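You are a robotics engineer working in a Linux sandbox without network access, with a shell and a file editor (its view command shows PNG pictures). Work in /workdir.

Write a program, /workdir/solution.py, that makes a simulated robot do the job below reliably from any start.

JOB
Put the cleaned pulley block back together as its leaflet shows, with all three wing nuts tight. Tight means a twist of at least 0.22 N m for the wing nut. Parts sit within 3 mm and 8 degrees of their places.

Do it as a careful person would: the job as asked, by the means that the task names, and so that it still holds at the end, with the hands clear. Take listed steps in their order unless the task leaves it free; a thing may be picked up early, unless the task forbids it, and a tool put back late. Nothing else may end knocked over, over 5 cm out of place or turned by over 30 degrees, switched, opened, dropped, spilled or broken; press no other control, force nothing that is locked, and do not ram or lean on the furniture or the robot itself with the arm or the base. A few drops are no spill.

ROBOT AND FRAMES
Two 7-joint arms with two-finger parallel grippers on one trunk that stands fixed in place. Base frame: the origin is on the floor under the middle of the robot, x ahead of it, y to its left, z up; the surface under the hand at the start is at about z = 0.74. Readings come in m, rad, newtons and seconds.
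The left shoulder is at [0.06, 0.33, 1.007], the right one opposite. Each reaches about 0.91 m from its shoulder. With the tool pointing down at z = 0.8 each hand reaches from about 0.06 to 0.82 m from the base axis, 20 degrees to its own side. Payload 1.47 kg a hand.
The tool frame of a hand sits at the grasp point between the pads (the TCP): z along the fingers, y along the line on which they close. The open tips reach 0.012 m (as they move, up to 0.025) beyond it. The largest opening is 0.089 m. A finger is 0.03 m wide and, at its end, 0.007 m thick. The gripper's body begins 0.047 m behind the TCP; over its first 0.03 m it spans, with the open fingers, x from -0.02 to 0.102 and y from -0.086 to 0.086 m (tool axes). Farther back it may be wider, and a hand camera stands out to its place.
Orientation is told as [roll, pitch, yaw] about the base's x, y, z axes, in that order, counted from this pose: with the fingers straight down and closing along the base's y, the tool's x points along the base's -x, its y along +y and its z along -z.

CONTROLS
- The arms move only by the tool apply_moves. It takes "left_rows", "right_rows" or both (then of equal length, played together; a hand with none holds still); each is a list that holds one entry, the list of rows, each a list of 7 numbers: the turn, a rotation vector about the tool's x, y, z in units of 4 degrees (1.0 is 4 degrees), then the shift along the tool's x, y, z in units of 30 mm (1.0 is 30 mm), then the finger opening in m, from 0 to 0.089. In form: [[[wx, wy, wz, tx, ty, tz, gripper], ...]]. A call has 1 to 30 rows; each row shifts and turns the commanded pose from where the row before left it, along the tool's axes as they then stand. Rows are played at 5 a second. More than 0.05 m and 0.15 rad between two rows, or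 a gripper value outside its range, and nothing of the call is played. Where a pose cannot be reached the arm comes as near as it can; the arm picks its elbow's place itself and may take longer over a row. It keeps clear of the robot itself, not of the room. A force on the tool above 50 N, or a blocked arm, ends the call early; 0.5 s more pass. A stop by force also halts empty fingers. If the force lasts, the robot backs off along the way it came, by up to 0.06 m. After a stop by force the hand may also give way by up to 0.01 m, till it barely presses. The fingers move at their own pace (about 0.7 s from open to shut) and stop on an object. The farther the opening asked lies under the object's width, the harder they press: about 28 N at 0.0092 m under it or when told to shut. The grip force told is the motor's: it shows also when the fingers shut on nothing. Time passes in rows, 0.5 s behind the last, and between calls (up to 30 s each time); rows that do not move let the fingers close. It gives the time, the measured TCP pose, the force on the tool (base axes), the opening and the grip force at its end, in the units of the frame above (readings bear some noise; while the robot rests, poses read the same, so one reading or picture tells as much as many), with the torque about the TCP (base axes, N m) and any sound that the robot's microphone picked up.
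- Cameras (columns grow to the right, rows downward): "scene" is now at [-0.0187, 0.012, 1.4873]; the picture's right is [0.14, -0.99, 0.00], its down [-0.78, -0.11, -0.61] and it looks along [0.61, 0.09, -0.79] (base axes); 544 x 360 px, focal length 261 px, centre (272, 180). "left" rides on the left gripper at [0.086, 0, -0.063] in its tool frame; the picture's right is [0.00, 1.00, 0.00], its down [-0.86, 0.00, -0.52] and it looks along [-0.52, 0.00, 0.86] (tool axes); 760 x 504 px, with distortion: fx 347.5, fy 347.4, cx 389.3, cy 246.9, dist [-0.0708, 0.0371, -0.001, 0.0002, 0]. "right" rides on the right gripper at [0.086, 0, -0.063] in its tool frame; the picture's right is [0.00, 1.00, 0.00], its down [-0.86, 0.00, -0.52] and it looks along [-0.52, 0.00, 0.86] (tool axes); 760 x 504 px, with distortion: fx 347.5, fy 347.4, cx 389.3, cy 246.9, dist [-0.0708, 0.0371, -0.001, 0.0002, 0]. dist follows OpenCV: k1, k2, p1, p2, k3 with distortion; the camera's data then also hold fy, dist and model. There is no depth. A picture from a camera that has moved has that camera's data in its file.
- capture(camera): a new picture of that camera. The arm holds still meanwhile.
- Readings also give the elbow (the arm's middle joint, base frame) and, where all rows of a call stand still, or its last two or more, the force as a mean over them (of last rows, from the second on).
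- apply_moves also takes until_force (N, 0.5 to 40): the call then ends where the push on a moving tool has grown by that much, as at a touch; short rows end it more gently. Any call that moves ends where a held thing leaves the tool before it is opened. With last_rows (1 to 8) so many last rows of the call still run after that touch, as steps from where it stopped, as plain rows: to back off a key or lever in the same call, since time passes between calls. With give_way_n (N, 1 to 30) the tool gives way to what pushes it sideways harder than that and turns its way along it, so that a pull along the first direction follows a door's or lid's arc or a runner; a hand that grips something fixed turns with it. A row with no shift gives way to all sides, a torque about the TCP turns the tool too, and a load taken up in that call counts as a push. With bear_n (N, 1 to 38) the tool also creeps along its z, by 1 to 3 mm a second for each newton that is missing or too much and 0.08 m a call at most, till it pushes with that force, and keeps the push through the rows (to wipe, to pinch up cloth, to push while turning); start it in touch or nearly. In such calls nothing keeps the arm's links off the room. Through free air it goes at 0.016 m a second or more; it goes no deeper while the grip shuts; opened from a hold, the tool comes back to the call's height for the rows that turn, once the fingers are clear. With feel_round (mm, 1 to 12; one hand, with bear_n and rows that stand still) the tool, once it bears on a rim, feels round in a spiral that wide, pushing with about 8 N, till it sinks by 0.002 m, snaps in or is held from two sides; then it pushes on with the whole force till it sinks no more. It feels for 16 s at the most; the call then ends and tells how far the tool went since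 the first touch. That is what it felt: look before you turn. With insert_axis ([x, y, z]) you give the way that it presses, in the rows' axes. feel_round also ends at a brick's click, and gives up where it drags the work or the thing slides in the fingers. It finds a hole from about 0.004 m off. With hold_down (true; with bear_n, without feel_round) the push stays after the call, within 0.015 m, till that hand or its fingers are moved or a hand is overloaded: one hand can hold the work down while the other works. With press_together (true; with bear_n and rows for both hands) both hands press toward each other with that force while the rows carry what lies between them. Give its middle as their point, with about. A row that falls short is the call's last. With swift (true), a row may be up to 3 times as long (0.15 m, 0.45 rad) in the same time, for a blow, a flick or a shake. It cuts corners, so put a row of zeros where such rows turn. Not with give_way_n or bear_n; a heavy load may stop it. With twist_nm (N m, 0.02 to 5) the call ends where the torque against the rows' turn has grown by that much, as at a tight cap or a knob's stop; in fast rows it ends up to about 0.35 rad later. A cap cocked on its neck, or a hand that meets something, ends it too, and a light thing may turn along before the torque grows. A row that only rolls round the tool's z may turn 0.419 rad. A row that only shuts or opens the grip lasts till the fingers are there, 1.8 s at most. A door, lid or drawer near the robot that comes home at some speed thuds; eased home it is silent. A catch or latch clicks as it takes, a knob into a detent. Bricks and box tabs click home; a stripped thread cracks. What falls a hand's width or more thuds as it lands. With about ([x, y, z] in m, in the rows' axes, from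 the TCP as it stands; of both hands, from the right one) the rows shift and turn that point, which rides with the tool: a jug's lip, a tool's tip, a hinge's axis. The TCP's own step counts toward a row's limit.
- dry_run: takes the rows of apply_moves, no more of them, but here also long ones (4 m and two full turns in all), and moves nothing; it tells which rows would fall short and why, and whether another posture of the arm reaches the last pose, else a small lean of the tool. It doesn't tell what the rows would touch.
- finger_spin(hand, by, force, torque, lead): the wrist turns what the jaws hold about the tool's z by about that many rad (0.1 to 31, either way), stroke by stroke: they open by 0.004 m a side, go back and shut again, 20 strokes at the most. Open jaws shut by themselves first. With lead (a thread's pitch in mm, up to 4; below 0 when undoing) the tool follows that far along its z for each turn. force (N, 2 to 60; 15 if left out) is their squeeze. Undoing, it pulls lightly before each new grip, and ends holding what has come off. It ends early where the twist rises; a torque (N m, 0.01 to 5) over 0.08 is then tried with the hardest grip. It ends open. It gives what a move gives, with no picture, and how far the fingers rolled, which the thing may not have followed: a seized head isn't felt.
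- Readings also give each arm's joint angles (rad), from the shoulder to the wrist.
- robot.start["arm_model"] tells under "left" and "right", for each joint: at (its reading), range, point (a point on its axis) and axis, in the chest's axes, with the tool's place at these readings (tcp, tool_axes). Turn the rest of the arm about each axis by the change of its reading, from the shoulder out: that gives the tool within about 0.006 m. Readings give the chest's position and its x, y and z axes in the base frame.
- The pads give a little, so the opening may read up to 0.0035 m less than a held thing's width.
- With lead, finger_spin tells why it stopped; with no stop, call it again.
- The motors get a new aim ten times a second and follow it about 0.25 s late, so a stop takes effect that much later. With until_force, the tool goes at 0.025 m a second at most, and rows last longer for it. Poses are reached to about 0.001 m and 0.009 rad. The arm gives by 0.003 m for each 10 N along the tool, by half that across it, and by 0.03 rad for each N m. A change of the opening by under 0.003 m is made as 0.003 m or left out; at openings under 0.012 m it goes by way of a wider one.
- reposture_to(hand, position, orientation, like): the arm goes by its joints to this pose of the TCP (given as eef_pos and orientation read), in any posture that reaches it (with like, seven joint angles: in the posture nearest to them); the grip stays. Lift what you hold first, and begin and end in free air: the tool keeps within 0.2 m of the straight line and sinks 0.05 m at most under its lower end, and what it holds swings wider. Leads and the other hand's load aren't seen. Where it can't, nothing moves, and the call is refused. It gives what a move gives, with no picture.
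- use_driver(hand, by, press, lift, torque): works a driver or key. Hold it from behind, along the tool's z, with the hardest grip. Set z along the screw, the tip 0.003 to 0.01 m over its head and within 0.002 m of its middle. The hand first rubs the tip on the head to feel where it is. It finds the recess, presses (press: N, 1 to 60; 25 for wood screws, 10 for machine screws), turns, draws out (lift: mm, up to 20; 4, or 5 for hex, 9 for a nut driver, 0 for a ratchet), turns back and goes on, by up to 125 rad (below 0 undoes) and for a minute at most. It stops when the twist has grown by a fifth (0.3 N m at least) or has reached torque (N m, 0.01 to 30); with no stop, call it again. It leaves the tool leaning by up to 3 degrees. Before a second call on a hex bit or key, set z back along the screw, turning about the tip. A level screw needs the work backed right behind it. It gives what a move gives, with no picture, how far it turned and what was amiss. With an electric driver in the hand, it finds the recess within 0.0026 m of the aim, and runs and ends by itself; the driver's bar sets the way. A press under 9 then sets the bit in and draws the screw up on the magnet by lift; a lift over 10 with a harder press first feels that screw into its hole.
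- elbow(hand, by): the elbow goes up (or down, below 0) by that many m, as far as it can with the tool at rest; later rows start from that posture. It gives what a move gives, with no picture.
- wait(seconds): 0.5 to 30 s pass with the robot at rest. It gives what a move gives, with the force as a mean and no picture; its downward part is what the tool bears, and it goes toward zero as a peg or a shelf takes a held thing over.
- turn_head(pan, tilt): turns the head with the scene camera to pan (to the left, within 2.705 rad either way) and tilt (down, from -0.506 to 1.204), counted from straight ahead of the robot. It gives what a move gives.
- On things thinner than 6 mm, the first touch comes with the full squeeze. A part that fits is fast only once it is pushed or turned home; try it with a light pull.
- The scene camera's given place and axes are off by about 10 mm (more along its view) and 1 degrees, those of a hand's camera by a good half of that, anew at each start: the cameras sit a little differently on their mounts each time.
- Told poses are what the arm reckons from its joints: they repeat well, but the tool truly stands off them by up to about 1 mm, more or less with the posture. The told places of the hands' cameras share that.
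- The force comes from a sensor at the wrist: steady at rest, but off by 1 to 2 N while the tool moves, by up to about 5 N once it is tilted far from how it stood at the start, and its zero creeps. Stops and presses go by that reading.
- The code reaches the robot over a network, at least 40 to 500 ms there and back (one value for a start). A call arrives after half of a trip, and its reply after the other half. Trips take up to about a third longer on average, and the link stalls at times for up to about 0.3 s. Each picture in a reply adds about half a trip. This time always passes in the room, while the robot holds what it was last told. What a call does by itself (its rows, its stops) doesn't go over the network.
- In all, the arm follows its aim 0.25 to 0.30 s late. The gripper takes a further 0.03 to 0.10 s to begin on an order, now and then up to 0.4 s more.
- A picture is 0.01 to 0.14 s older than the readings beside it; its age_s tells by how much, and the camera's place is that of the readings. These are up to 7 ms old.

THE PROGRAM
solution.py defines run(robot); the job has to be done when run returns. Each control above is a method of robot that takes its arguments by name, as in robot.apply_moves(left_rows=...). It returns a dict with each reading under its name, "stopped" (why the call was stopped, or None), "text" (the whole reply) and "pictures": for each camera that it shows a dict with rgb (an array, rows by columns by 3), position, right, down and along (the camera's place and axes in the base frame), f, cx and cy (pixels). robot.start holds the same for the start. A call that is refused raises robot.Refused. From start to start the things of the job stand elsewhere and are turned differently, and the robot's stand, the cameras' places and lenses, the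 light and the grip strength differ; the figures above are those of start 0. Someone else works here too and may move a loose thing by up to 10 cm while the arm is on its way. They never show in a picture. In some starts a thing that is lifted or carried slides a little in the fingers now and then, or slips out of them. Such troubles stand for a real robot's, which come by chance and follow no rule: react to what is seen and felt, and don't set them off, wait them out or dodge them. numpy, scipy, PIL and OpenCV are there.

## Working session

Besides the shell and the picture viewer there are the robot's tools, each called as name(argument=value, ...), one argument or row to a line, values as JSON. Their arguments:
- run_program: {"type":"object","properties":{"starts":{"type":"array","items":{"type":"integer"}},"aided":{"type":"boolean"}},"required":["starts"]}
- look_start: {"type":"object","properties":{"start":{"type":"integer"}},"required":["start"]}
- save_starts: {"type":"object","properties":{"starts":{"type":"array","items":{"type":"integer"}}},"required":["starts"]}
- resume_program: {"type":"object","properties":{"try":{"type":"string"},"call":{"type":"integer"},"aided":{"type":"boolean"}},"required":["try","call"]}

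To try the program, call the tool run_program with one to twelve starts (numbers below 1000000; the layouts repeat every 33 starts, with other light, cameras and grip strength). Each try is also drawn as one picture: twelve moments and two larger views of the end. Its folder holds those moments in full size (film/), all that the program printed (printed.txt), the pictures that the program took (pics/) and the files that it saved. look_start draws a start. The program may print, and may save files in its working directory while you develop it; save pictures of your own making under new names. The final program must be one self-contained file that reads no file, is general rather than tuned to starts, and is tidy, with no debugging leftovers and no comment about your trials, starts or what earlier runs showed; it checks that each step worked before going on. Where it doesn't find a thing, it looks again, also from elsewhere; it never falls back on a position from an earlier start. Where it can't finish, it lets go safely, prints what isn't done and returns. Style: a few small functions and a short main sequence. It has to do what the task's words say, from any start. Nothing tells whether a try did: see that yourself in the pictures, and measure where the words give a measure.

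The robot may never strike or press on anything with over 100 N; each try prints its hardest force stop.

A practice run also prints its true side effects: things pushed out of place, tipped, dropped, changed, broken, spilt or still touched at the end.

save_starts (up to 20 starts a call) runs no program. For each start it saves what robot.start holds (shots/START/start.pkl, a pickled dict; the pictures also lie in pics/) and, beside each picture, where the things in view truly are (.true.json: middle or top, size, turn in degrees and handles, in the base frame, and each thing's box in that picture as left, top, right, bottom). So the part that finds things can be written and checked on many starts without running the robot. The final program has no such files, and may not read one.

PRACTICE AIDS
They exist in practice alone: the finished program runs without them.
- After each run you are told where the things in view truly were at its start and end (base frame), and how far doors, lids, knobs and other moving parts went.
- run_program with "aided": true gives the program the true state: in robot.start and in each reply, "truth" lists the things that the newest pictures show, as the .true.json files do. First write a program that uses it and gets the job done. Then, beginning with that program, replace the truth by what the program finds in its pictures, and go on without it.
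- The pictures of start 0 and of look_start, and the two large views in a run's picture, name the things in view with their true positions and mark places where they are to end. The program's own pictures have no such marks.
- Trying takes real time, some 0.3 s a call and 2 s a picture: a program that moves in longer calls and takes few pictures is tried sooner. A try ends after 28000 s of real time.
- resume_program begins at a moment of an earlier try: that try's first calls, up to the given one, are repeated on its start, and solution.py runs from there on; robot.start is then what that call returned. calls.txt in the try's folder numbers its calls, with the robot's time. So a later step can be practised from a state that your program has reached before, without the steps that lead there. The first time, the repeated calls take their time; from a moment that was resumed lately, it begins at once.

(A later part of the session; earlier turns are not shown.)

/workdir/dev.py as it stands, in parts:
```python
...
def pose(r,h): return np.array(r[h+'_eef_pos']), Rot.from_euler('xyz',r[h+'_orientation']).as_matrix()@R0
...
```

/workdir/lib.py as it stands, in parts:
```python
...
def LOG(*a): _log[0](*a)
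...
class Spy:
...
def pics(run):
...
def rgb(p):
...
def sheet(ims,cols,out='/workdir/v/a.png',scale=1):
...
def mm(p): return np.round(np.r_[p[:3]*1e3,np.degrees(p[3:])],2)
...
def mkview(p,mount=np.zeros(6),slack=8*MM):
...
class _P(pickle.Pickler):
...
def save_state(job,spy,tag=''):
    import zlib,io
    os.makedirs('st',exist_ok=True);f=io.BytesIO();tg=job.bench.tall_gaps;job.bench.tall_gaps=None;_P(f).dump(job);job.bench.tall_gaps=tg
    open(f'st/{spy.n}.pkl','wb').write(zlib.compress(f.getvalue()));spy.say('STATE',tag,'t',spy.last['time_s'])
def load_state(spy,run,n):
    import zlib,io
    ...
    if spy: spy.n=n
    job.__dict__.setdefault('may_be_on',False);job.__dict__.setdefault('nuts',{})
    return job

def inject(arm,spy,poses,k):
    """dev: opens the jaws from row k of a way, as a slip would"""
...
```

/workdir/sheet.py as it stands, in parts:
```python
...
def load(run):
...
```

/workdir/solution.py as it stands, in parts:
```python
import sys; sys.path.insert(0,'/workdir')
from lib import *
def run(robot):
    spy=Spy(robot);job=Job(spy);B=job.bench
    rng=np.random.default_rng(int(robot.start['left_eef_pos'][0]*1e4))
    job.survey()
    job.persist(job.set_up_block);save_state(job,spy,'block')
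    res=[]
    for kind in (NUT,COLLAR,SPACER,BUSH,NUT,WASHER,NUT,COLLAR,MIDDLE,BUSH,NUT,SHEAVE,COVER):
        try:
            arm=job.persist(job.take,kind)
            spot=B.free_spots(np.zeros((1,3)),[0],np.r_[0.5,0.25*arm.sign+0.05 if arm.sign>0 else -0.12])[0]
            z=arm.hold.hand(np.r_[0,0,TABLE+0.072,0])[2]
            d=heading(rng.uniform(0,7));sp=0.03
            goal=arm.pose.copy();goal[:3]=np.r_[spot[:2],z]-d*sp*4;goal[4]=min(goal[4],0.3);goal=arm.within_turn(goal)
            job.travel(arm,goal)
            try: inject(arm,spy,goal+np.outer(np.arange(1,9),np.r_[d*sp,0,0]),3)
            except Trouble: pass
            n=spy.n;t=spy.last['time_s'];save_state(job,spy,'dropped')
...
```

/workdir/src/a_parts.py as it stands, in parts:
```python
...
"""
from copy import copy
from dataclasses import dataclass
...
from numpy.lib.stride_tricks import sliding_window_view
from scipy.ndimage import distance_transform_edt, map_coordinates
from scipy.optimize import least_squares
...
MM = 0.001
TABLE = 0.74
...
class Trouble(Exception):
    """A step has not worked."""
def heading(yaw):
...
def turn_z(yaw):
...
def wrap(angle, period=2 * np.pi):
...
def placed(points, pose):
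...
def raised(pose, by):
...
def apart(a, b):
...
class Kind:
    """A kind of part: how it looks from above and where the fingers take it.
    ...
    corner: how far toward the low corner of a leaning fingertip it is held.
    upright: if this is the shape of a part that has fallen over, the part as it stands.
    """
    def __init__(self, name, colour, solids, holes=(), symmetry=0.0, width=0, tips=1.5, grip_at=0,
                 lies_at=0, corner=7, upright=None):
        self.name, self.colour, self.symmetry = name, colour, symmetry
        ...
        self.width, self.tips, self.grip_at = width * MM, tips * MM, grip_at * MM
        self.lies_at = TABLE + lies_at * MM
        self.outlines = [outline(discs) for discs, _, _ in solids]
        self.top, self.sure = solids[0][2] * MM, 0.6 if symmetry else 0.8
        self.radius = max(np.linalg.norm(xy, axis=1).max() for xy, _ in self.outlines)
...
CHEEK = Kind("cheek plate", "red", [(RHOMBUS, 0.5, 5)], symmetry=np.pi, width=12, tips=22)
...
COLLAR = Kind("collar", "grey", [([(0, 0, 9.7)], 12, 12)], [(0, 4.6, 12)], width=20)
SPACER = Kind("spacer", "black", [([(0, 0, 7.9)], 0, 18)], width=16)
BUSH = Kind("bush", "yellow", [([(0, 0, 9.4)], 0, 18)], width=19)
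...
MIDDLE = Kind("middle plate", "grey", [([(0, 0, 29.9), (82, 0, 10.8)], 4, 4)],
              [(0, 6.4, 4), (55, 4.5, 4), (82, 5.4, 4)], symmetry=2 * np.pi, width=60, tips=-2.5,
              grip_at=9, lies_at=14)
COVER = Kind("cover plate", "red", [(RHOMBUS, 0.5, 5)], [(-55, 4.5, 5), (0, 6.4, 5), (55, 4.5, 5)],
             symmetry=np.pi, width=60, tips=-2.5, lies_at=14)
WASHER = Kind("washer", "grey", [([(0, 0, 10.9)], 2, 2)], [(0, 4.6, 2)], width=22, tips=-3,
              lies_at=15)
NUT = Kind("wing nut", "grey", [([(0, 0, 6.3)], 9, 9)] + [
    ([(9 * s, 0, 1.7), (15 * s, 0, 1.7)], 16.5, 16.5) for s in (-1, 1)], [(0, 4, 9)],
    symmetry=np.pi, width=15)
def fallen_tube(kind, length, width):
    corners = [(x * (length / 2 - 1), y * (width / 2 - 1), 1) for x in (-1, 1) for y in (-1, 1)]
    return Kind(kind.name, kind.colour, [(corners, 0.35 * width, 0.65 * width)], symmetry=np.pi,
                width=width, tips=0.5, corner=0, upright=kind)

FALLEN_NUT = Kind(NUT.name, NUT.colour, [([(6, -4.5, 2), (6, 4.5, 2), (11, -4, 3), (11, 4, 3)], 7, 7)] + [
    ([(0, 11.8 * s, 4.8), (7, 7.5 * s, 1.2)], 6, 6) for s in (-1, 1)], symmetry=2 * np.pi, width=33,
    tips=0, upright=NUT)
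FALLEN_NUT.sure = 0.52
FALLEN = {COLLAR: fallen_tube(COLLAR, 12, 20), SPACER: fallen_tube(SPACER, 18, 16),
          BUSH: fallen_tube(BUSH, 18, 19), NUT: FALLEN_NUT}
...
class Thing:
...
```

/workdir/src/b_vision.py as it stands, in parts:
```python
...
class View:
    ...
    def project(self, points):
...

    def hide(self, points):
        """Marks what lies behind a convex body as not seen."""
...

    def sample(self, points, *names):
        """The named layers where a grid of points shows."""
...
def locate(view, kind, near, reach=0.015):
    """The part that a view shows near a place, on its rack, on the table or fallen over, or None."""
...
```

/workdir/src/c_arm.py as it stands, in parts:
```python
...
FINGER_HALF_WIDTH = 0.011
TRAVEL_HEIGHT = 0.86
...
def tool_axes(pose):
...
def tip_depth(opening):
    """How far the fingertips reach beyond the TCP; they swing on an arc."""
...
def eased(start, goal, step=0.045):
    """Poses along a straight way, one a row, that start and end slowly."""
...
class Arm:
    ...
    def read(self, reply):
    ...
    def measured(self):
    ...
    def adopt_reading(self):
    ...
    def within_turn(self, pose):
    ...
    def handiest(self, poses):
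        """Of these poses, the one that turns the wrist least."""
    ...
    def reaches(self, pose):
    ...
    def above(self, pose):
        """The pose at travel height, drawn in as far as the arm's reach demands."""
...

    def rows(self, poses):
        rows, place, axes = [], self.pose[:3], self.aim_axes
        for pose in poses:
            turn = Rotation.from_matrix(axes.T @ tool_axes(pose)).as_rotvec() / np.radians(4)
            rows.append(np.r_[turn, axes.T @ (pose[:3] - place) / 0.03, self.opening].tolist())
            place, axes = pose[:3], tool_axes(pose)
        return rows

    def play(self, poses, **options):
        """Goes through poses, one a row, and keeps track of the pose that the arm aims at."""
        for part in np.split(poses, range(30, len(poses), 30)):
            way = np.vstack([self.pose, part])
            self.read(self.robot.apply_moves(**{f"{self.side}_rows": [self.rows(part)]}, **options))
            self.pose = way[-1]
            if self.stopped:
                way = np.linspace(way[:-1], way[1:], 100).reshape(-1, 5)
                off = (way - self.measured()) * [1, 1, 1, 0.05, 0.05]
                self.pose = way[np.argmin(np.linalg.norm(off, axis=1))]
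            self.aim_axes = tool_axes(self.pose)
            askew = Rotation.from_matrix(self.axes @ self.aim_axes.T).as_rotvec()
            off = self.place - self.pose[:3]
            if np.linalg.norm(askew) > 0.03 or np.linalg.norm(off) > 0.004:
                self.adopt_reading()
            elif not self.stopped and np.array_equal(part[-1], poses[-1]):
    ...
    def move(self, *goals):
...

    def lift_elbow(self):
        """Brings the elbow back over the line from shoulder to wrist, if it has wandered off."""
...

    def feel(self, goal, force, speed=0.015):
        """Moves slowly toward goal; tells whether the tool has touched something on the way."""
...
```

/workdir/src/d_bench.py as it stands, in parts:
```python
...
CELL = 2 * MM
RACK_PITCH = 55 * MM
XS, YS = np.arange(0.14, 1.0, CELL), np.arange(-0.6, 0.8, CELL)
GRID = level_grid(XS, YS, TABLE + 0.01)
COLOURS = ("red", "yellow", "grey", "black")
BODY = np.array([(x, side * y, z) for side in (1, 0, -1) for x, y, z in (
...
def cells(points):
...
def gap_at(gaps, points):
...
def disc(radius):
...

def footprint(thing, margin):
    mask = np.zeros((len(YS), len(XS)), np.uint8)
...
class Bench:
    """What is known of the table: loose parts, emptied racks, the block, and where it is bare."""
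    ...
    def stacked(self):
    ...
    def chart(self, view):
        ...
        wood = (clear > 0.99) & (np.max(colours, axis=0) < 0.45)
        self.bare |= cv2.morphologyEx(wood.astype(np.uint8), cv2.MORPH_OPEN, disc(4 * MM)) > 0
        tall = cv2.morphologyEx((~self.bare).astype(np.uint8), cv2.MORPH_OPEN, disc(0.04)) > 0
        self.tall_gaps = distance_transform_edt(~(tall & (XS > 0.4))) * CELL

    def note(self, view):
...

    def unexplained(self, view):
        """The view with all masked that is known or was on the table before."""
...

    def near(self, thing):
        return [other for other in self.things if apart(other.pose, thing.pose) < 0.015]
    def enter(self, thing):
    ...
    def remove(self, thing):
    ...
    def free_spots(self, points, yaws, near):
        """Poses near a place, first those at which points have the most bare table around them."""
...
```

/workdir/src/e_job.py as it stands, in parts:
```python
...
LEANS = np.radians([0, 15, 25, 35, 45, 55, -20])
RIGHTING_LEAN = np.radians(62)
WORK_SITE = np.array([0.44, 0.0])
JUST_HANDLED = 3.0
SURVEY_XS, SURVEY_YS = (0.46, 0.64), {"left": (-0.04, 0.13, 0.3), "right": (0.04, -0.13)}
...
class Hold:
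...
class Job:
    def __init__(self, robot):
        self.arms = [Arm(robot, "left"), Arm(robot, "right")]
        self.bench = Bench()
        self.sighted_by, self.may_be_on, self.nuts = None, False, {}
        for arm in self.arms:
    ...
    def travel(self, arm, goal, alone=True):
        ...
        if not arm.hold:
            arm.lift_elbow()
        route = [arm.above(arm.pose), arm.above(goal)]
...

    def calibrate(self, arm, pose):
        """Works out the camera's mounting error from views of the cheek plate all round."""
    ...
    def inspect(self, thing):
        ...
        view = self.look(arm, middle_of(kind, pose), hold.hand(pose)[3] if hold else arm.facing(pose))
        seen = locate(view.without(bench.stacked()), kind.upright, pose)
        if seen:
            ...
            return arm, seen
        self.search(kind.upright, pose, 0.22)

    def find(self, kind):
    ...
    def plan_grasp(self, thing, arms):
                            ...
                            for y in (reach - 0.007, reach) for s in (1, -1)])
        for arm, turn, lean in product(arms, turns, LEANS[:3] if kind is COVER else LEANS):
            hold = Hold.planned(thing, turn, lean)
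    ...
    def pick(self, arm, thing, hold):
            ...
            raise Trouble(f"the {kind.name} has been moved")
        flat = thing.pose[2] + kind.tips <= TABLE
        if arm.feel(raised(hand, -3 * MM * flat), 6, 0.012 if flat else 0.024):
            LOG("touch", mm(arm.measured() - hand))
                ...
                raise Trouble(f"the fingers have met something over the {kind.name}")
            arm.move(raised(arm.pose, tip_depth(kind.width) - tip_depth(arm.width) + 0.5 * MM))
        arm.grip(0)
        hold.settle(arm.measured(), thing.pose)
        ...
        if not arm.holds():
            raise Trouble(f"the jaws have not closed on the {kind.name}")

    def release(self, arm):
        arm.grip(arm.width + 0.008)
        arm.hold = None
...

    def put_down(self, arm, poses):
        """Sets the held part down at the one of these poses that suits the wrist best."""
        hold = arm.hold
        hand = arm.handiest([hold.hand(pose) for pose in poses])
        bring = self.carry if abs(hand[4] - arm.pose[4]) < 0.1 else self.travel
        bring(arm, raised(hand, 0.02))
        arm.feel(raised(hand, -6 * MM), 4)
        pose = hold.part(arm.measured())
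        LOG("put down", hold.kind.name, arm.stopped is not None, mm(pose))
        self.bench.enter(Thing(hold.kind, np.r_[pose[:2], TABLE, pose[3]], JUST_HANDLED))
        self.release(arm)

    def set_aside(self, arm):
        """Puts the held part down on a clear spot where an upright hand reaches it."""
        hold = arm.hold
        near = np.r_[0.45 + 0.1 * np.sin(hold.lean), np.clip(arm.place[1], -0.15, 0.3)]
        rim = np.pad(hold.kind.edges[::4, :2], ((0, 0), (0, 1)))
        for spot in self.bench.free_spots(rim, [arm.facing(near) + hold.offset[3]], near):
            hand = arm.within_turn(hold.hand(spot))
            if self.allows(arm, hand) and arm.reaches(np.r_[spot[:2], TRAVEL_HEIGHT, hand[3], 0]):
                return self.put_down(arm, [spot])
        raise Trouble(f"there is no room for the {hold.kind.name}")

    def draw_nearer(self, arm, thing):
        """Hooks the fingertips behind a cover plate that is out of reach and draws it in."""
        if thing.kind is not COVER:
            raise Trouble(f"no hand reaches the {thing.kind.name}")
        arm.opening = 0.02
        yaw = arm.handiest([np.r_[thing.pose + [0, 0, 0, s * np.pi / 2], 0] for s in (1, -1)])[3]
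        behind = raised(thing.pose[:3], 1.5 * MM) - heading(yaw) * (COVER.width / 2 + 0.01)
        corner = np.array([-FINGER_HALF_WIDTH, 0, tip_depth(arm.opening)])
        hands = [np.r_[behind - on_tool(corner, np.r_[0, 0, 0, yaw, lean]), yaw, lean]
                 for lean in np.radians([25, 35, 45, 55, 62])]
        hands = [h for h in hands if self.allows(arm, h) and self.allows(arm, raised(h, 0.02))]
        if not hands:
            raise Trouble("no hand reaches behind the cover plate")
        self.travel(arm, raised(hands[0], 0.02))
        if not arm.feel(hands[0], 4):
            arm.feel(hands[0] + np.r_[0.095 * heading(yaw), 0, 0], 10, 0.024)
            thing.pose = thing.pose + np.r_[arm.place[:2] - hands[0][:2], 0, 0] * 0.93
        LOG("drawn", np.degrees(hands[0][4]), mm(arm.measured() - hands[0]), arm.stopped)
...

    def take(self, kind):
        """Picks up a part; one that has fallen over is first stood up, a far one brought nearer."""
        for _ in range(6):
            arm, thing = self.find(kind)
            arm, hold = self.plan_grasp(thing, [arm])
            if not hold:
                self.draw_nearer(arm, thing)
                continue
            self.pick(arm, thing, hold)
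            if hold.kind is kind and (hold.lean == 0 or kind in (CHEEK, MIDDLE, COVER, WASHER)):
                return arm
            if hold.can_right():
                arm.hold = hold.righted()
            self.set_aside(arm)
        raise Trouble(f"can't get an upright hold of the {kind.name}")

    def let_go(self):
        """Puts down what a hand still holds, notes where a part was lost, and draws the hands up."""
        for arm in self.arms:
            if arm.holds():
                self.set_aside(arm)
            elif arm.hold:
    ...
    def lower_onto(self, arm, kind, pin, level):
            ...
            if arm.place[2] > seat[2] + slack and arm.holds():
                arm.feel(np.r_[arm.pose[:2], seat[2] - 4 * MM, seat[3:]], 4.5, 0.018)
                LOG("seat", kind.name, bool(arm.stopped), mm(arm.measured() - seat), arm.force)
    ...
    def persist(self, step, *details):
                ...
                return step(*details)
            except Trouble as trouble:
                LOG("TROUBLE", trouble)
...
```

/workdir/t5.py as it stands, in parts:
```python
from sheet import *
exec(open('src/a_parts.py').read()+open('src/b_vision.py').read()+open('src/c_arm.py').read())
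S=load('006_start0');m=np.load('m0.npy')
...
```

```bash
cd /workdir && python -c "
import pickle
s=pickle.load(open('shots/0/start.pkl','rb'))
print(s['arm_model']['left']['range'],s['arm_model']['right']['range'])
d=pickle.load(open('drops.pkl','rb'))
for x in d: 
  t=x[6]; print(x[2],x[3],x[4],t.get('tilt'),t['centre'][2],end=' | ')
" ; echo; for s in 1 2 10 12 16; do echo == $s; grep -h -e ' 62.0, ' -e ' 61.9, ' -e ' 62.1, ' -A1 runs/025_start$s/log.txt | grep 'apply' | sed -e 's/ M \[[^]]*\]//' -e 's/    apply//' -e 's/F \[[^]]*\]//' -e 's/stopped.*//' | grep -v -e ' 2  ' -e ' 6  ' -e until| cut -c1-200; done
```

```text
[[-3.05433, 3.05433], [-2.02458, 2.05949], [-3.05433, 3.05433], [-0.05236, 3.15905], [-3.05433, 3.05433], [-1.65806, 3.10669], [-3.05433, 3.05433]] [[-3.05433, 3.05433], [-2.02458, 2.05949], [-3.05433, 3.05433], [-0.05236, 3.15905], [-3.05433, 3.05433], [-1.65806, 3.10669], [-3.05433, 3.05433]]
wing nut 0.072 0.03 90 0.747 | collar 0.072 0.03 90 0.75 | spacer 0.034 0.015 90 0.748 | bush 0.034 0.015 90 0.75 | wing nut 0.072 0.03 0 0.749 | collar 0.034 0.015 90 0.75 | spacer 0.072 0.03 90 0.748 | bush 0.034 0.03 90 0.75 | wing nut 0.034 0.03 0 0.749 | hook 0.072 0.03 0 0.748 | wing nut 0.072 0.015 0 0.749 | washer 0.034 0.03 0 0.741 | wing nut 0.034 0.03 0 0.749 | wing nut 0.072 0.03 124 0.746 | middle plate 0.034 0.03 0 0.742 | wing nut 0.034 0.03 0 0.749 | collar 0.072 0.03 90 0.75 | spacer 0.072 0.03 90 0.748 | bush 0.072 0.015 180 0.749 | wing nut 0.072 0.03 124 0.746 | collar 0.072 0.03 90 0.75 | spacer 0.072 0.03 90 0.748 | wing nut 0.072 0.03 0 0.749 | hook 0.072 0.03 0 0.748 | wing nut 0.072 0.03 0 0.749 | washer 0.034 0.03 0 0.741 | wing nut 0.034 0.03 0 0.749 | middle plate 0.072 0.03 0 0.742 | wing nut 0.072 0.015 0 0.749 | 
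== 1
[146]  l 17  [0.5389, 0.2509, 0.8614] [0.0, 20.2, 174.7]  w 0.0879 0.1 q [0.4, 0.04, -0.24, 2.47, -0.06, 0.28, 0.13] t 312.9 
[177]  l 24  [0.5209, 0.2037, 0.7846] [-0.1, 61.9, 164.3]  w 0.0185 27.5 q [-0.39, 0.93, 0.66, 2.65, 0.05, -1.35, -0.57] t 371.7 
[181]  l 25  [0.4803, 0.2148, 0.8607] [0.0, 20.0, 164.6]  w 0.0885 0.1 q [0.47, -0.11, -0.21, 2.64, -0.07, 0.26, 0.05] t 384.3 
[217]  l 10  [0.5753, 0.2518, 0.7714] [-0.1, 61.9, 176.3]  w 0.0336 27.6 q [1.62, 1.27, -1.15, 2.42, 3.06, 0.72, -1.79] t 469.5 
== 2
[150]  l 8  [0.4892, 0.1759, 0.7843] [-0.2, 62.1, 159.2]  w 0.0156 28.4 q [-1.73, -1.38, 2.11, 2.69, -0.07, -1.47, 1.17] t 352.0 
[156]  l 21  [0.4539, 0.1906, 0.8625] [-0.3, 20.0, 159.1]  w 0.0876 0.0 q [0.73, -0.18, -0.43, 2.7, -0.22, 0.27, 0.14] t 368.3 
== 10
[97]  r 29  [0.5228, -0.1085, 0.7751] [0.3, 62.0, -154.0]  w 0.0332 27.7 q [-0.25, 1.01, 0.72, 2.52, 0.08, -1.29, -0.66] t 231.8 
[101]  r 29  [0.5135, -0.0479, 0.8613] [-0.3, 20.0, 115.6]  w 0.0876 0.2 q [0.37, 1.13, 0.91, 0.99, 2.04, -1.56, -0.87] t 244.2 
== 12
[134]  l 5  [0.5053, 0.1891, 0.9496] [-0.2, 62.0, 166.2]  w 0.0883 0.1 q [2.02, -0.44, -1.44, 2.82, 0.62, -0.95, -0.65] t 299.1 
[174]  r 7  [0.521, -0.1627, 0.7794] [0.0, 61.9, -157.9]  w 0.0195 28.4 q [-1.2, 1.22, 1.17, 2.56, -3.05, 0.81, 1.83] t 389.4 
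[180]  r 21  [0.4848, -0.181, 0.8604] [0.2, 20.2, -156.4]  w 0.0883 0.1 q [0.54, -0.06, -0.2, 2.6, 0.04, 0.26, -0.12] t 406.0 
[221]  l 30  [0.5073, 0.3426, 0.8481] [-0.2, 61.9, 173.9]  w 0.0157 28.2 q [-0.16, 0.45, -0.02, 2.85, -0.26, -1.24, -0.04] t 493.2 
[222]  l 4  [0.5076, 0.3419, 0.7834] [-0.2, 61.9, 173.9]  w 0.0157 27.8 q [-0.15, 0.77, -0.01, 2.72, -0.23, -1.42, -0.09] t 494.7 
[226]  l 25  [0.4689, 0.3465, 0.861] [-0.1, 20.1, 174.0]  w 0.0877 0.1 q [0.95, -0.37, -1.11, 2.69, -0.71, 0.35, 0.34] t 506.9 
[261]  l 12  [0.519, 0.3212, 0.7839] [-0.2, 62.1, 176.1]  w 0.0182 27.7 q [1.35, -1.56, -2.01, 2.66, -3.06, 0.84, 1.4] t 579.9 
== 16
[217]  l 30  [0.4897, 0.3031, 0.86] [0.0, 62.0, 176.5]  w 0.0189 28.1 q [0.56, 0.44, -0.51, 2.92, -0.08, -1.26, 0.22] t 455.1 
[218]  l 7  [0.5294, 0.3012, 0.7842] [0.0, 61.9, 176.4]  w 0.0189 28.2 q [0.46, 0.82, -0.4, 2.67, -0.03, -1.37, 0.31] t 457.1 
[222]  l 25  [0.4884, 0.304, 0.8615] [0.0, 19.9, 176.7]  w 0.0876 0.1 q [-0.56, -0.16, 0.66, 2.66, 0.28, 0.28, -0.2] t 469.0 
[442]  l 30  [0.5302, 0.3015, 0.8602] [-0.1, 62.0, 176.5]  w 0.0184 28.1 q [-0.22, 0.42, 0.3, 2.81, 0.06, -1.15, -0.13] t 918.4 
[443]  l 5  [0.5297, 0.3008, 0.7841] [0.0, 62.0, 176.5]  w 0.0184 28.3 q [-0.18, 0.78, 0.24, 2.67, 0.02, -1.37, -0.18] t 920.0 
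[447]  l 25  [0.4888, 0.3035, 0.8609] [0.2, 20.0, 176.5]  w 0.0884 0.0 q [0.39, -0.13, -0.35, 2.66, -0.13, 0.26, 0.09] t 931.3 Traceback (most recent call last):
  File "<string>", line 7, in <module>
    t=x[6]; print(x[2],x[3],x[4],t.get('tilt'),t['centre'][2],end=' | ')
                                 ^^^^^
AttributeError: 'NoneType' object has no attribute 'get'
```

```bash
cd /workdir && cp -r src src_025 && python - <<'E'
import re
def sub(f,a,b,n=1):
    s=open(f).read(); assert s.count(a)>=1,(f,a); open(f,'w').write(s.replace(a,b) if n==0 else s.replace(a,b,n))
A='src/a_parts.py';B='src/b_vision.py';C='src/c_arm.py';D='src/d_bench.py';E='src/e_job.py'
# arm
sub(C,'''            turn = Rotation.from_matrix(axes.T @ tool_axes(pose)).as_rotvec() / np.radians(4)
            rows.append(np.r_[turn, axes.T @ (pose[:3] - place) / 0.03, self.opening].tolist())
            place, axes = pose[:3], tool_axes(pose)
''','''            turn = Rotation.from_matrix(axes.T @ tool_axes(pose)).as_rotvec()
            if np.hypot(*turn[:2]) > 0.03:
                turn *= min(0.149 / np.linalg.norm(turn), 1)
            rows.append([*turn / np.radians(4), *axes.T @ (pose[:3] - place) / 0.03, self.opening])
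            place, axes = pose[:3], axes @ Rotation.from_rotvec(turn).as_matrix()
''')
sub(C,'''        return rows
''','''        return np.array(rows).tolist()
''')
sub(C,'''            if self.stopped:
                return

    def follow(self, poses):
        """Goes through poses in free air and makes sure of the last."""
        self.play(poses)
        if not self.stopped and np.linalg.norm(self.place - poses[-1][:3]) > 2 * MM:
            self.play(np.linspace(self.pose, poses[-1], 4)[1:])
''','''            if self.stopped or np.abs(self.pose - way[-1]).max() > 0.1:
                return

    def follow(self, poses):
        """Goes through poses in free air and makes sure of the last."""
        self.play(poses)
        if not self.stopped and 2 * MM < np.linalg.norm(self.place - poses[-1][:3]) < 0.05:
            self.play(eased(self.pose, poses[-1]))
''')
s=open(C).read()
a=s.index('    def lift_elbow');b=s.index('    def feel(self')
s=s[:a]+'''    def untangle(self):
        """Brings elbow and wrist back to their usual posture, if they have wandered off."""
        if abs(self.joints[2]) > 1.0 or abs(self.joints[4]) > 1.7:
            high = raised(self.pose, max(0.95 - self.pose[2], 0))
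            goal = self.within_turn(np.r_[high[:3].clip(max=[0.5, 0.45, 2]), high[3], 0])
            self.play(eased(self.pose, self.above(self.pose)))
            self.play(eased(self.pose, np.r_[goal[:4], self.pose[4]]))
            facing = self.facing(goal)
            like = [np.pi - self.sign * facing, 0, 0, 2.1, 0, 1, self.sign * (goal[3] - facing)]
            with suppress(self.robot.Refused):
                self.read(self.robot.reposture_to(hand=self.side, position=goal[:3].tolist(),
                                                  orientation=[0, 0, wrap(goal[3])], like=like))
            self.adopt_reading()

'''+s[b:]
open(C,'w').write(s)
sub(A,'from copy import copy','from contextlib import suppress\nfrom copy import copy')
sub(E,'arm.lift_elbow()','arm.untangle()')
E
grep -h -B1 -A1 repos runs/0{19,20,21,22,23}*/log.txt | sed -e 's/ M \[[^]]*\]//' -e 's/F \[[^]]*\]//' | cut -c1-330 | head -12; for s in 0 9 15 27; do ./lg 023_start$s | grep -A3 'twist 0.[3-9]' | grep stroke | cut -c1-30 | tr '\n' ' '; echo; done
```

```text
[466]     apply l 5  [0.3617, 0.0222, 0.9499] [-0.2, 20.2, 175.4]  w 0.088 0.0 q [0.05, -0.39, 0.81, 2.46, 0.05, 0.7, 0.75] t 1165.5 
[467]     repos l  {'hand': 'left', 'position': [0.3624904077522699, 0.02129106871421384, 0.9500863792503456], 'like': [np.float64(0.7955721092393144), np.float64(-0.389), 0, np.float64(2.463), 0, np.float64(0.7), np.float64(0.7225914110747373)], 'orientation': [0, np.float64(0.3490658503988659), np.float64(3.068611955425216)]} 
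[468]     apply l 9  [0.361, 0.0207, 0.8617] [0.1, 19.8, 176.0]  w 0.088 0.1 q [0.57, -0.09, 0.28, 2.55, -0.49, 0.48, 1.21] t 1170.2 
--
[48]     apply r 6  [0.4061, -0.0264, 0.9503] [0.0, 20.1, 114.0]  w 0.0876 0.0 q [-0.24, 0.25, 1.2, 1.96, -0.55, 1.33, 2.32] t 114.2 
[49]     repos r  {'hand': 'right', 'position': [0.40606675205091575, -0.0257710539973083, 0.9501242642963053], 'like': [np.float64(0.7209871050748382), np.float64(0.248), 0, np.float64(1.958), 0, np.float64(1.333), np.float64(1.8722882332039075)], 'orientation': [0, np.float64(0.3490658503988659), np.float64(1.9902915254607239)
[50]     apply r 13  [0.504, -0.0395, 0.931] [0.0, 20.0, 74.3]  w 0.0876 0.2 q [0.78, 0.47, -0.14, 1.5, -0.15, 1.45, 2.53] t 120.1 
--
[90]     apply l 5  [0.3667, -0.0807, 0.9494] [0.0, 20.0, -179.2]  w 0.0888 0.1 q [2.8, -0.4, -1.63, 2.06, -0.85, 1.07, 1.59] t 222.9 
[91]     repos l  {'hand': 'left', 'position': [0.36729640711891753, -0.08045486441504529, 0.9498701234284648], 'like': [np.float64(0.9282620116548599), np.float64(-0.403), 0, np.float64(2.063), 0, np.float64(1.072), np.float64(0.9424576415082733)], 'orientation': [0, np.float64(0.3490658503988659), np.float64(-3.12739702373638)
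[92]     apply l 13  [0.4948, 0.1335, 0.862] [-0.1, 20.0, 165.1]  w 0.0888 0.2 q [0.54, 0.02, -0.12, 2.49, -0.19, 0.3, 0.34] t 229.6 
--
[388] stroke 0.04 0.0032 [ 1.9 [467] stroke 0.0 0.0032 [3.1 2 [546] stroke 0.0 0.0036 [ 3.3  [557] stroke 0.01 0.0036 [ 2.4 [568] stroke 0.0 0.0036 [ 2.5  [580] stroke 0.0 0.0036 [ 0.6  
[386] stroke 0.01 0.0032 [3.5  [461] stroke 0.0 0.0032 [4.6 2 [531] stroke 0.02 0.0032 [ 4.1 [544] stroke 0.0 0.0032 [ 3.9  [558] stroke 0.0 0.0032 [ 4.5  [571] stroke 0.0 0.0036 [ 4.7  
[366] stroke 0.0 0.0036 [ 4.3  [438] stroke 0.0 0.0036 [-0.5  [514] stroke 0.02 0.0036 [3.1  [526] stroke 0.0 0.0031 [2.1 2 [539] stroke 0.0 0.0031 [2.  3 [550] stroke 0.0 0.0036 [3.6 3 
[375] stroke 0.0 0.003 [4.2 2. [445] stroke 0.02 0.0034 [1.9  [530] stroke 0.01 0.0034 [3.   [541] stroke 0.0 0.0034 [1.4 0 [552] stroke 0.0 0.0034 [2.9 1 [563] stroke 0.0 0.0034 [3.9 2 
```

```bash
cd /workdir && python - <<'E'
def sub(f,a,b,n=1):
    s=open(f).read(); assert s.count(a)>=1,(f,a); open(f,'w').write(s.replace(a,b) if n==0 else s.replace(a,b,n))
def between(f,a,b,new):
    s=open(f).read(); i=s.index(a); j=s.index(b,i); open(f,'w').write(s[:i]+new+s[j:])
A='src/a_parts.py';B='src/b_vision.py';C='src/c_arm.py';D='src/d_bench.py';E='src/e_job.py'
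between(C,'    def rows(self','    def play(self','''    def rows(self, poses):
        """The rows that lead through poses; what is too much for one row is left to the next."""
        rows, place, axes = [], self.pose[:3], self.aim_axes
        for pose in poses:
            turn = Rotation.from_matrix(axes.T @ tool_axes(pose)).as_rotvec()
            if np.hypot(*turn[:2]) > 0.03:
                turn /= max(np.linalg.norm(turn) / 0.149, 1)
            shift = (pose[:3] - place) / max(np.linalg.norm(pose[:3] - place) / 0.0499, 1)
            rows.append(np.r_[turn / np.radians(4), axes.T @ shift / 0.03, self.opening].tolist())
            place, axes = place + shift, axes @ Rotation.from_rotvec(turn).as_matrix()
        return rows

''')
sub(C,"np.abs(self.pose - way[-1]).max() > 0.1:","np.linalg.norm(off) > 0.03:")

# vision: painting
between(B,'    def hide(self','    def sample(self','''    def hide(self, points, clear=0):
        """Marks what lies behind a convex body as not seen."""
        hull = cv2.convexHull(self.project(points).astype(np.int32))
        cv2.fillConvexPoly(self.layers["clear"], hull, clear)

    def without(self, things, points=np.zeros((0, 3)), colour=None):
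        """The same view with these points and things masked, or only what they show of a colour."""
        view, spots = copy(self), np.ones_like(self.layers["clear"])
        column, row = self.project(points).astype(int).clip(0, np.array(spots.shape[::-1]) - 1).T
        spots[row, column] = 0
        view.layers = {**self.layers, "clear": cv2.erode(spots, np.ones((5, 5)))}
        for thing in sorted(things, key=lambda thing: thing.pose[2] + thing.kind.top):
            for xy, normals in thing.kind.outlines:
                masked = colour in (None, thing.kind.colour)
                ring = np.pad(xy + (2 if masked else -2) * MM * normals, ((0, 0), (0, 1)))
                body = np.vstack([ring + [0, 0, thing.kind.top]] + [ring] * masked)
                view.hide(placed(body, thing.pose), int(not masked))
        view.layers["clear"] *= self.layers["clear"]
        return view

''')
# bench
sub(D,'''        self.bare |= cv2.morphologyEx(wood.astype(np.uint8), cv2.MORPH_OPEN, disc(4 * MM)) > 0
        tall = cv2.morphologyEx((~self.bare).astype(np.uint8), cv2.MORPH_OPEN, disc(0.04)) > 0
        self.tall_gaps = distance_transform_edt(~(tall & (XS > 0.4))) * CELL
''','''        wood = thick(wood, 4 * MM)
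        self.bare |= wood
        self.things = [thing for thing in self.things if not wood[footprint(thing, 0)].all()]
        self.tall_gaps = distance_transform_edt(~(thick(~self.bare, 0.04) & (XS > 0.4))) * CELL
''')
sub(D,'''def footprint(''','''def thick(mask, radius):
    """The parts of a mask that a disc fits into."""
    return cv2.morphologyEx(mask.astype(np.uint8), cv2.MORPH_OPEN, disc(radius)) > 0


def core(mask):
    """The innermost point of a patch of cells."""
    depth = cv2.GaussianBlur(distance_transform_edt(binary_fill_holes(mask)), (0, 0), 2)
    return GRID[np.unravel_index(depth.argmax(), mask.shape)]


def footprint(''')
sub(A,'import distance_transform_edt,','import binary_fill_holes, distance_transform_edt,')
between(D,'    def unexplained(','    def near(','''    def unexplained(self, view, colour=None):
        """The view with all masked that was on the table before or is known (and of this colour)."""
        known, unknown = self.things + self.racks + self.stacked(), self.gaps(np.inf) == 0
        return view.without(known, GRID[unknown], colour)

    def odd_patch(self, view, kind, near):
        """The largest patch of a part's colour near a place that nothing known explains, or None."""
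        clear, layer = self.unexplained(view, kind.colour).sample(GRID, "clear", kind.colour)
        close = np.linalg.norm(GRID[..., :2] - near[:2], axis=2) < 0.12
        patches, _ = label(thick((clear > 0.99) & (layer > 0.7) & close, 2 * MM))
        areas = np.bincount(patches.ravel(), patches.ravel() > 0) * CELL ** 2
        return patches == areas.argmax() if areas.max() > 0.15 * kind.area else None

    def way_out(self, patch):
        """The yaw along which a patch gets clear of all else soonest, and nearer to the hands."""
        gaps, points = self.gaps(TABLE).clip(max=0.025), GRID[patch]
        return max(np.radians(np.arange(0, 360, 15)), key=lambda yaw: gap_at(
            gaps, points + np.outer([0.01, 0.03, 0.05, DRAG], heading(yaw))[:, None]).mean()
            - 0.03 * apart(points[0] + DRAG * heading(yaw), WORK_SITE))

''')
sub(A,'distance_transform_edt, map_coordinates','distance_transform_edt, label, map_coordinates')
sub(D,'RACK_PITCH = 55 * MM\n','RACK_PITCH = 55 * MM\nWORK_SITE = np.array([0.44, 0.0])\nDRAG = 0.075\n')
sub(E,'WORK_SITE = np.array([0.44, 0.0])\n','')
sub(A,'''    return Kind(kind.name, kind.colour, [(corners, 0.35 * width, 0.65 * width)], symmetry=np.pi,
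                width=width, tips=0.5, corner=0, upright=kind)''','''    return Kind(kind.name, kind.colour, [(corners, 0.35 * width, 0.65 * width)], symmetry=np.pi,
                width=width, tips=0.5, corner=0, sure=0.7, upright=kind)''')
sub(A,"corner=7, upright=None)","corner=7, sure=None, upright=None)")
sub(A,"solids[0][2] * MM, 0.6 if symmetry else 0.8","solids[0][2] * MM, sure or (0.6 if symmetry else 0.8)")
sub(A,"    tips=0, upright=NUT)\nFALLEN_NUT.sure = 0.52\n","    tips=0, sure=0.52, upright=NUT)\n")

# job
sub(E,'''        self.sighted_by, self.may_be_on, self.nuts = None, False, {}''','''        self.sighted_by, self.may_be_on, self.missed, self.nuts = None, False, False, {}''')
sub(E,'''        seen = locate(view.without(bench.stacked()), kind.upright, pose)''','''        seen = locate(view.without(bench.stacked() + bench.things), kind.upright, pose)''')
sub(E,'''        self.search(kind.upright, pose, 0.22)
''','''        if not self.search(kind.upright, pose, 0.22):
            self.rummage(kind.upright, pose)
''')
sub(E,'''    def calibrate(self''','''    def rummage(self, kind, near):
        """Finds a part that leans on something or lies on the block by its colour, and frees it."""
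        bench = self.bench
        for spot in [near[:3]] + [thing.pose[:3] for thing in bench.stacked()[:1]]:
            arm = min(self.arms, key=lambda arm: apart(spot, arm.shoulder))
            if bench.stack and self.sighted_by is not arm:
                self.see_block(arm)
            for _ in range(3):
                patch = bench.odd_patch(self.look(arm, spot, arm.facing(spot)), kind, spot)
                LOG("rummage", kind.name, mm(spot), patch is not None and (patch.sum() * 4, mm(core(patch))))
                if patch is None:
                    break
                spot = core(patch)
            else:
                return self.drag_free(arm, kind, patch)

    def calibrate(self''')
sub(E,'''        for arm, turn, lean in product(arms, turns, LEANS[:3] if kind is COVER else LEANS):''',
'''        leans = {COVER: LEANS[:3], FALLEN_NUT: LEANS[:-1]}.get(kind, LEANS)
        for arm, turn, lean in product(arms, turns, leans):''')
sub(E,'''        flat = thing.pose[2] + kind.tips <= TABLE
''','''        flat, self.missed = thing.pose[2] + kind.tips <= TABLE, True
''')
sub(E,'''            arm.move(raised(arm.pose, tip_depth(kind.width) - tip_depth(arm.width) + 0.5 * MM))
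''','''            if kind is not WASHER:
                arm.move(raised(arm.pose, tip_depth(kind.width) - tip_depth(arm.width) + 0.5 * MM))
''')
sub(E,'''            raise Trouble(f"the jaws have not closed on the {kind.name}")

''','''            raise Trouble(f"the jaws have not closed on the {kind.name}")
        self.missed = False

''')
between(E,'    def put_down(self','    def draw_nearer(','''    def put_down(self, arm, poses):
        """Sets the held part down at the one of these poses that suits the wrist best."""
        hold = arm.hold
        hand = arm.handiest([hold.hand(pose) for pose in poses])
        tipped = abs(hand[4] - arm.pose[4]) > 0.1
        upright = np.r_[hand[:2], TRAVEL_HEIGHT, hand[3], 0]
        if tipped:
            self.travel(arm, upright)
        (self.travel if tipped else self.carry)(arm, raised(hand, 0.02))
        arm.feel(raised(hand, hold.kind.lowered_to), 4)
        pose = hold.part(arm.measured())
        LOG("put down", hold.kind.name, arm.stopped is not None, mm(pose))
        self.bench.enter(Thing(hold.kind, np.r_[pose[:2], TABLE, pose[3]], JUST_HANDLED))
        self.release(arm)
        if tipped:
            arm.move(upright)

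    def set_aside(self, arm):
        """Puts the held part down on a clear spot where an upright hand reaches it."""
        hold = arm.hold
        near = np.r_[0.47, np.clip(arm.place[1], -0.12, 0.28)]
        yaw = arm.facing(near) - arm.sign * np.pi / 2 * (hold.lean > 0.5)
        wrist = turn_z(-hold.offset[3]) @ [0.1 * np.sin(hold.lean), 0, 0]
        points = np.vstack([np.pad(hold.kind.edges[::4, :2], ((0, 0), (0, 1))), wrist / 2, wrist])
        for spot in self.bench.free_spots(points, [yaw + hold.offset[3]], near):
            hand = arm.within_turn(hold.hand(spot))
            if self.allows(arm, hand) and arm.reaches(np.r_[spot[:2], TRAVEL_HEIGHT, hand[3], 0]):
                return self.put_down(arm, [spot])
        raise Trouble(f"there is no room for the {hold.kind.name}")

    def drag_free(self, arm, kind, patch):
        """Presses the fingertips on a part that can't be gripped as it lies, and drags it clear."""
        yaw, top, arm.opening = self.bench.way_out(patch), core(patch), 0.0
        for lean, turn in product(LEANS[:-1], np.radians([90, -90, 0, 180, 45, -45])):
            corner = np.array([-np.sign(lean) * FINGER_HALF_WIDTH, 0, tip_depth(0)])
            hand = np.r_[top[:2], TABLE, yaw + turn, lean]
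            hand = arm.within_turn(hand - np.r_[tool_axes(hand) @ corner, 0, 0])
            start = raised(hand, 0.08 if lean == 0 else 0.03)
            if self.allows(arm, start) and self.allows(arm, raised(hand, 0.02)):
                break
        else:
            raise Trouble(f"no hand reaches the {kind.name}")
        self.travel(arm, start)
        if arm.feel(hand, 4, 0.02):
            LOG("drag", np.degrees(yaw), mm(arm.measured() - hand), arm.force)
            arm.feel(arm.pose + np.r_[DRAG * heading(yaw), 0, 0], 12, 0.024)
            LOG("dragged", arm.stopped, mm(arm.measured() - hand), arm.force)
        end = top[:2] + arm.place[:2] - hand[:2]
        self.bench.enter(Thing(kind, np.r_[end, TABLE, 0], JUST_HANDLED))
        self.sighted_by = None
        arm.move(arm.above(arm.pose))

''')
sub(E,'''        if thing.kind is not COVER:
            raise Trouble(f"no hand reaches the {thing.kind.name}")
''','')
between(E,'    def take(self','    def let_go(','''    def take(self, kind):
        """Picks up a part; one that is hemmed in, has fallen over or lies far off is first set right."""
        for _ in range(8):
            arm, thing = self.find(kind)
            arm, hold = self.plan_grasp(thing, [arm])
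            if kind is COVER and not hold:
                self.draw_nearer(arm, thing)
            elif not hold or self.missed and kind is not CHEEK and thing.pose[2] == TABLE:
                self.missed = False
                self.bench.remove(thing)
                self.drag_free(arm, kind, footprint(thing, 0))
            else:
                self.pick(arm, thing, hold)
                if hold.kind is kind and (hold.lean == 0 or kind in (CHEEK, MIDDLE, COVER, WASHER)):
                    return arm
                if hold.can_right():
                    arm.hold = hold.righted()
                self.set_aside(arm)
        raise Trouble(f"can't get an upright hold of the {kind.name}")

''')
sub(E,"seat[2] - 4 * MM, seat[3:]], 4.5","seat[2] + kind.lowered_to, seat[3:]], 4.5")
sub(A,"corner=7, sure=None,","corner=7, lowered_to=-5, sure=None,")
sub(A,"        self.lies_at = TABLE + lies_at * MM\n","        self.lies_at, self.lowered_to = TABLE + lies_at * MM, lowered_to * MM\n")
sub(A,"              lies_at=15)","              lies_at=15, lowered_to=3.5)")
sub(A,"    upright: if this","    lowered_to: how far over its seat it is let go; below 0, it is lowered till it touches.\n    sure: the score from which a match counts.\n    upright: if this")
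sub(E,"except Trouble as trouble:","except (Trouble, self.robot.Refused) as trouble:")
sub(E,"        self.bench = Bench()\n","        self.robot, self.bench = robot, Bench()\n")
s=open('lib.py').read()
s=s.replace("job.__dict__.setdefault('nuts',{})","job.__dict__.setdefault('nuts',{});job.__dict__.setdefault('missed',False);job.robot=spy")
s=s.replace("def inject(arm,spy,poses,k):","def inject(arm,spy,poses,k,job=None):")
s+='''
def truth_of(spy,name):
    return [(t['name'],t['centre'],t.get('tilt')) for t in spy.last.get('truth') or [] if name in t['name']]
def slippery(job,spy,rng,p=0.6,late=0.7,kinds=None):
    """dev: drops parts on the way to the block"""
    carry=job.carry;seen={}
    def wrapped(arm,goal):
        to_block=job.bench.stack and apart(goal,job.bench.block)<0.1 and goal[2]>0.82
        key=len(job.bench.stack)
        if to_block and key not in seen and (kinds is None or arm.hold.kind in kinds):
            seen[key]=1
            if rng.random()<p:
                def follow(poses):
                    del arm.follow
                    d=np.linalg.norm(poses[:,:2]-goal[:2],axis=1)
                    at=rng.uniform(0,0.11) if rng.random()<late else rng.uniform(0.1,max(d[0],0.11))
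                    k=max(min(int(np.argmax(d<at+0.025)),len(poses)-4),2)
                    try: inject(arm,spy,poses,k)
                    finally: save_state(job,spy,'dropped')
                arm.follow=follow
        carry(arm,goal)
    return wrapped
'''
s=s.replace("job.bench.tall_gaps=None;_P(f).dump(job);job.bench.tall_gaps=tg","job.bench.tall_gaps=None;c=job.__dict__.pop('carry',None);_P(f).dump(job);job.bench.tall_gaps=tg\n    if c: job.carry=c")
open('lib.py','w').write(s)
open('solution.py','w').write('''import sys; sys.path.insert(0,'/workdir')
from lib import *
def run(robot):
    spy=Spy(robot);job=Job(spy);B=job.bench
    rng=np.random.default_rng(int(robot.start['left_eef_pos'][0]*1e4))
    job.carry=slippery(job,spy,rng)
    try:
        job.survey()
        job.persist(job.set_up_block);save_state(job,spy,'block')
        for step in LEAFLET:
            job.persist(job.fit,*step);save_state(job,spy,step[0].name)
        for pin in (HOOK_PIN,MIDDLE_PIN,TIE_PIN):
            job.persist(job.start_nut,pin);save_state(job,spy,'nut')
        print('done')
    except Trouble as t:
        print('FAILED',t,len(B.stack));job.let_go()
    for a in job.arms: job.park(a)
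''')
E
python -c "
from lib import *
job=load_state(None,'023_start0',int(sorted(int(f[:-4]) for f in os.listdir('runs/023_start0/st'))[11]))
B=job.bench;print([s[0].name for s in B.stack])
P=pics('023_start0');n=int(sorted(int(f[:-4]) for f in os.listdir('runs/023_start0/st'))[11])
p=[p for p in P if p['n']<=n][-1];arm=[a for a in job.arms if a.side==p['hand']][0];v=mkview(p,arm.mount,2*MM)
ims=[]
for k in (COLLAR,SPACER,BUSH,COVER):
    t=time.time();u=B.unexplained(v,k.colour);pa=B.odd_patch(v,k,B.block);print(k.name,pa is not None and pa.sum()*4,time.time()-t)
    im=rgb(p).copy();im[u.layers['clear']<0.5]//=3;im[(u.layers['clear']>0.5)&(u.layers[k.colour]>0.7)]=(0,255,0);ims.append(im)
sheet(ims,2,scale=0.8)
"
```

```text
['cheek plate', 'pins', 'collar', 'spacer', 'bush', 'sheave', 'hook', 'middle plate', 'collar', 'spacer', 'bush', 'sheave', 'cover plate']
collar False 0.1187891960144043
spacer False 0.1121671199798584
bush False 0.11083149909973145
cover plate False 0.11208605766296387
```

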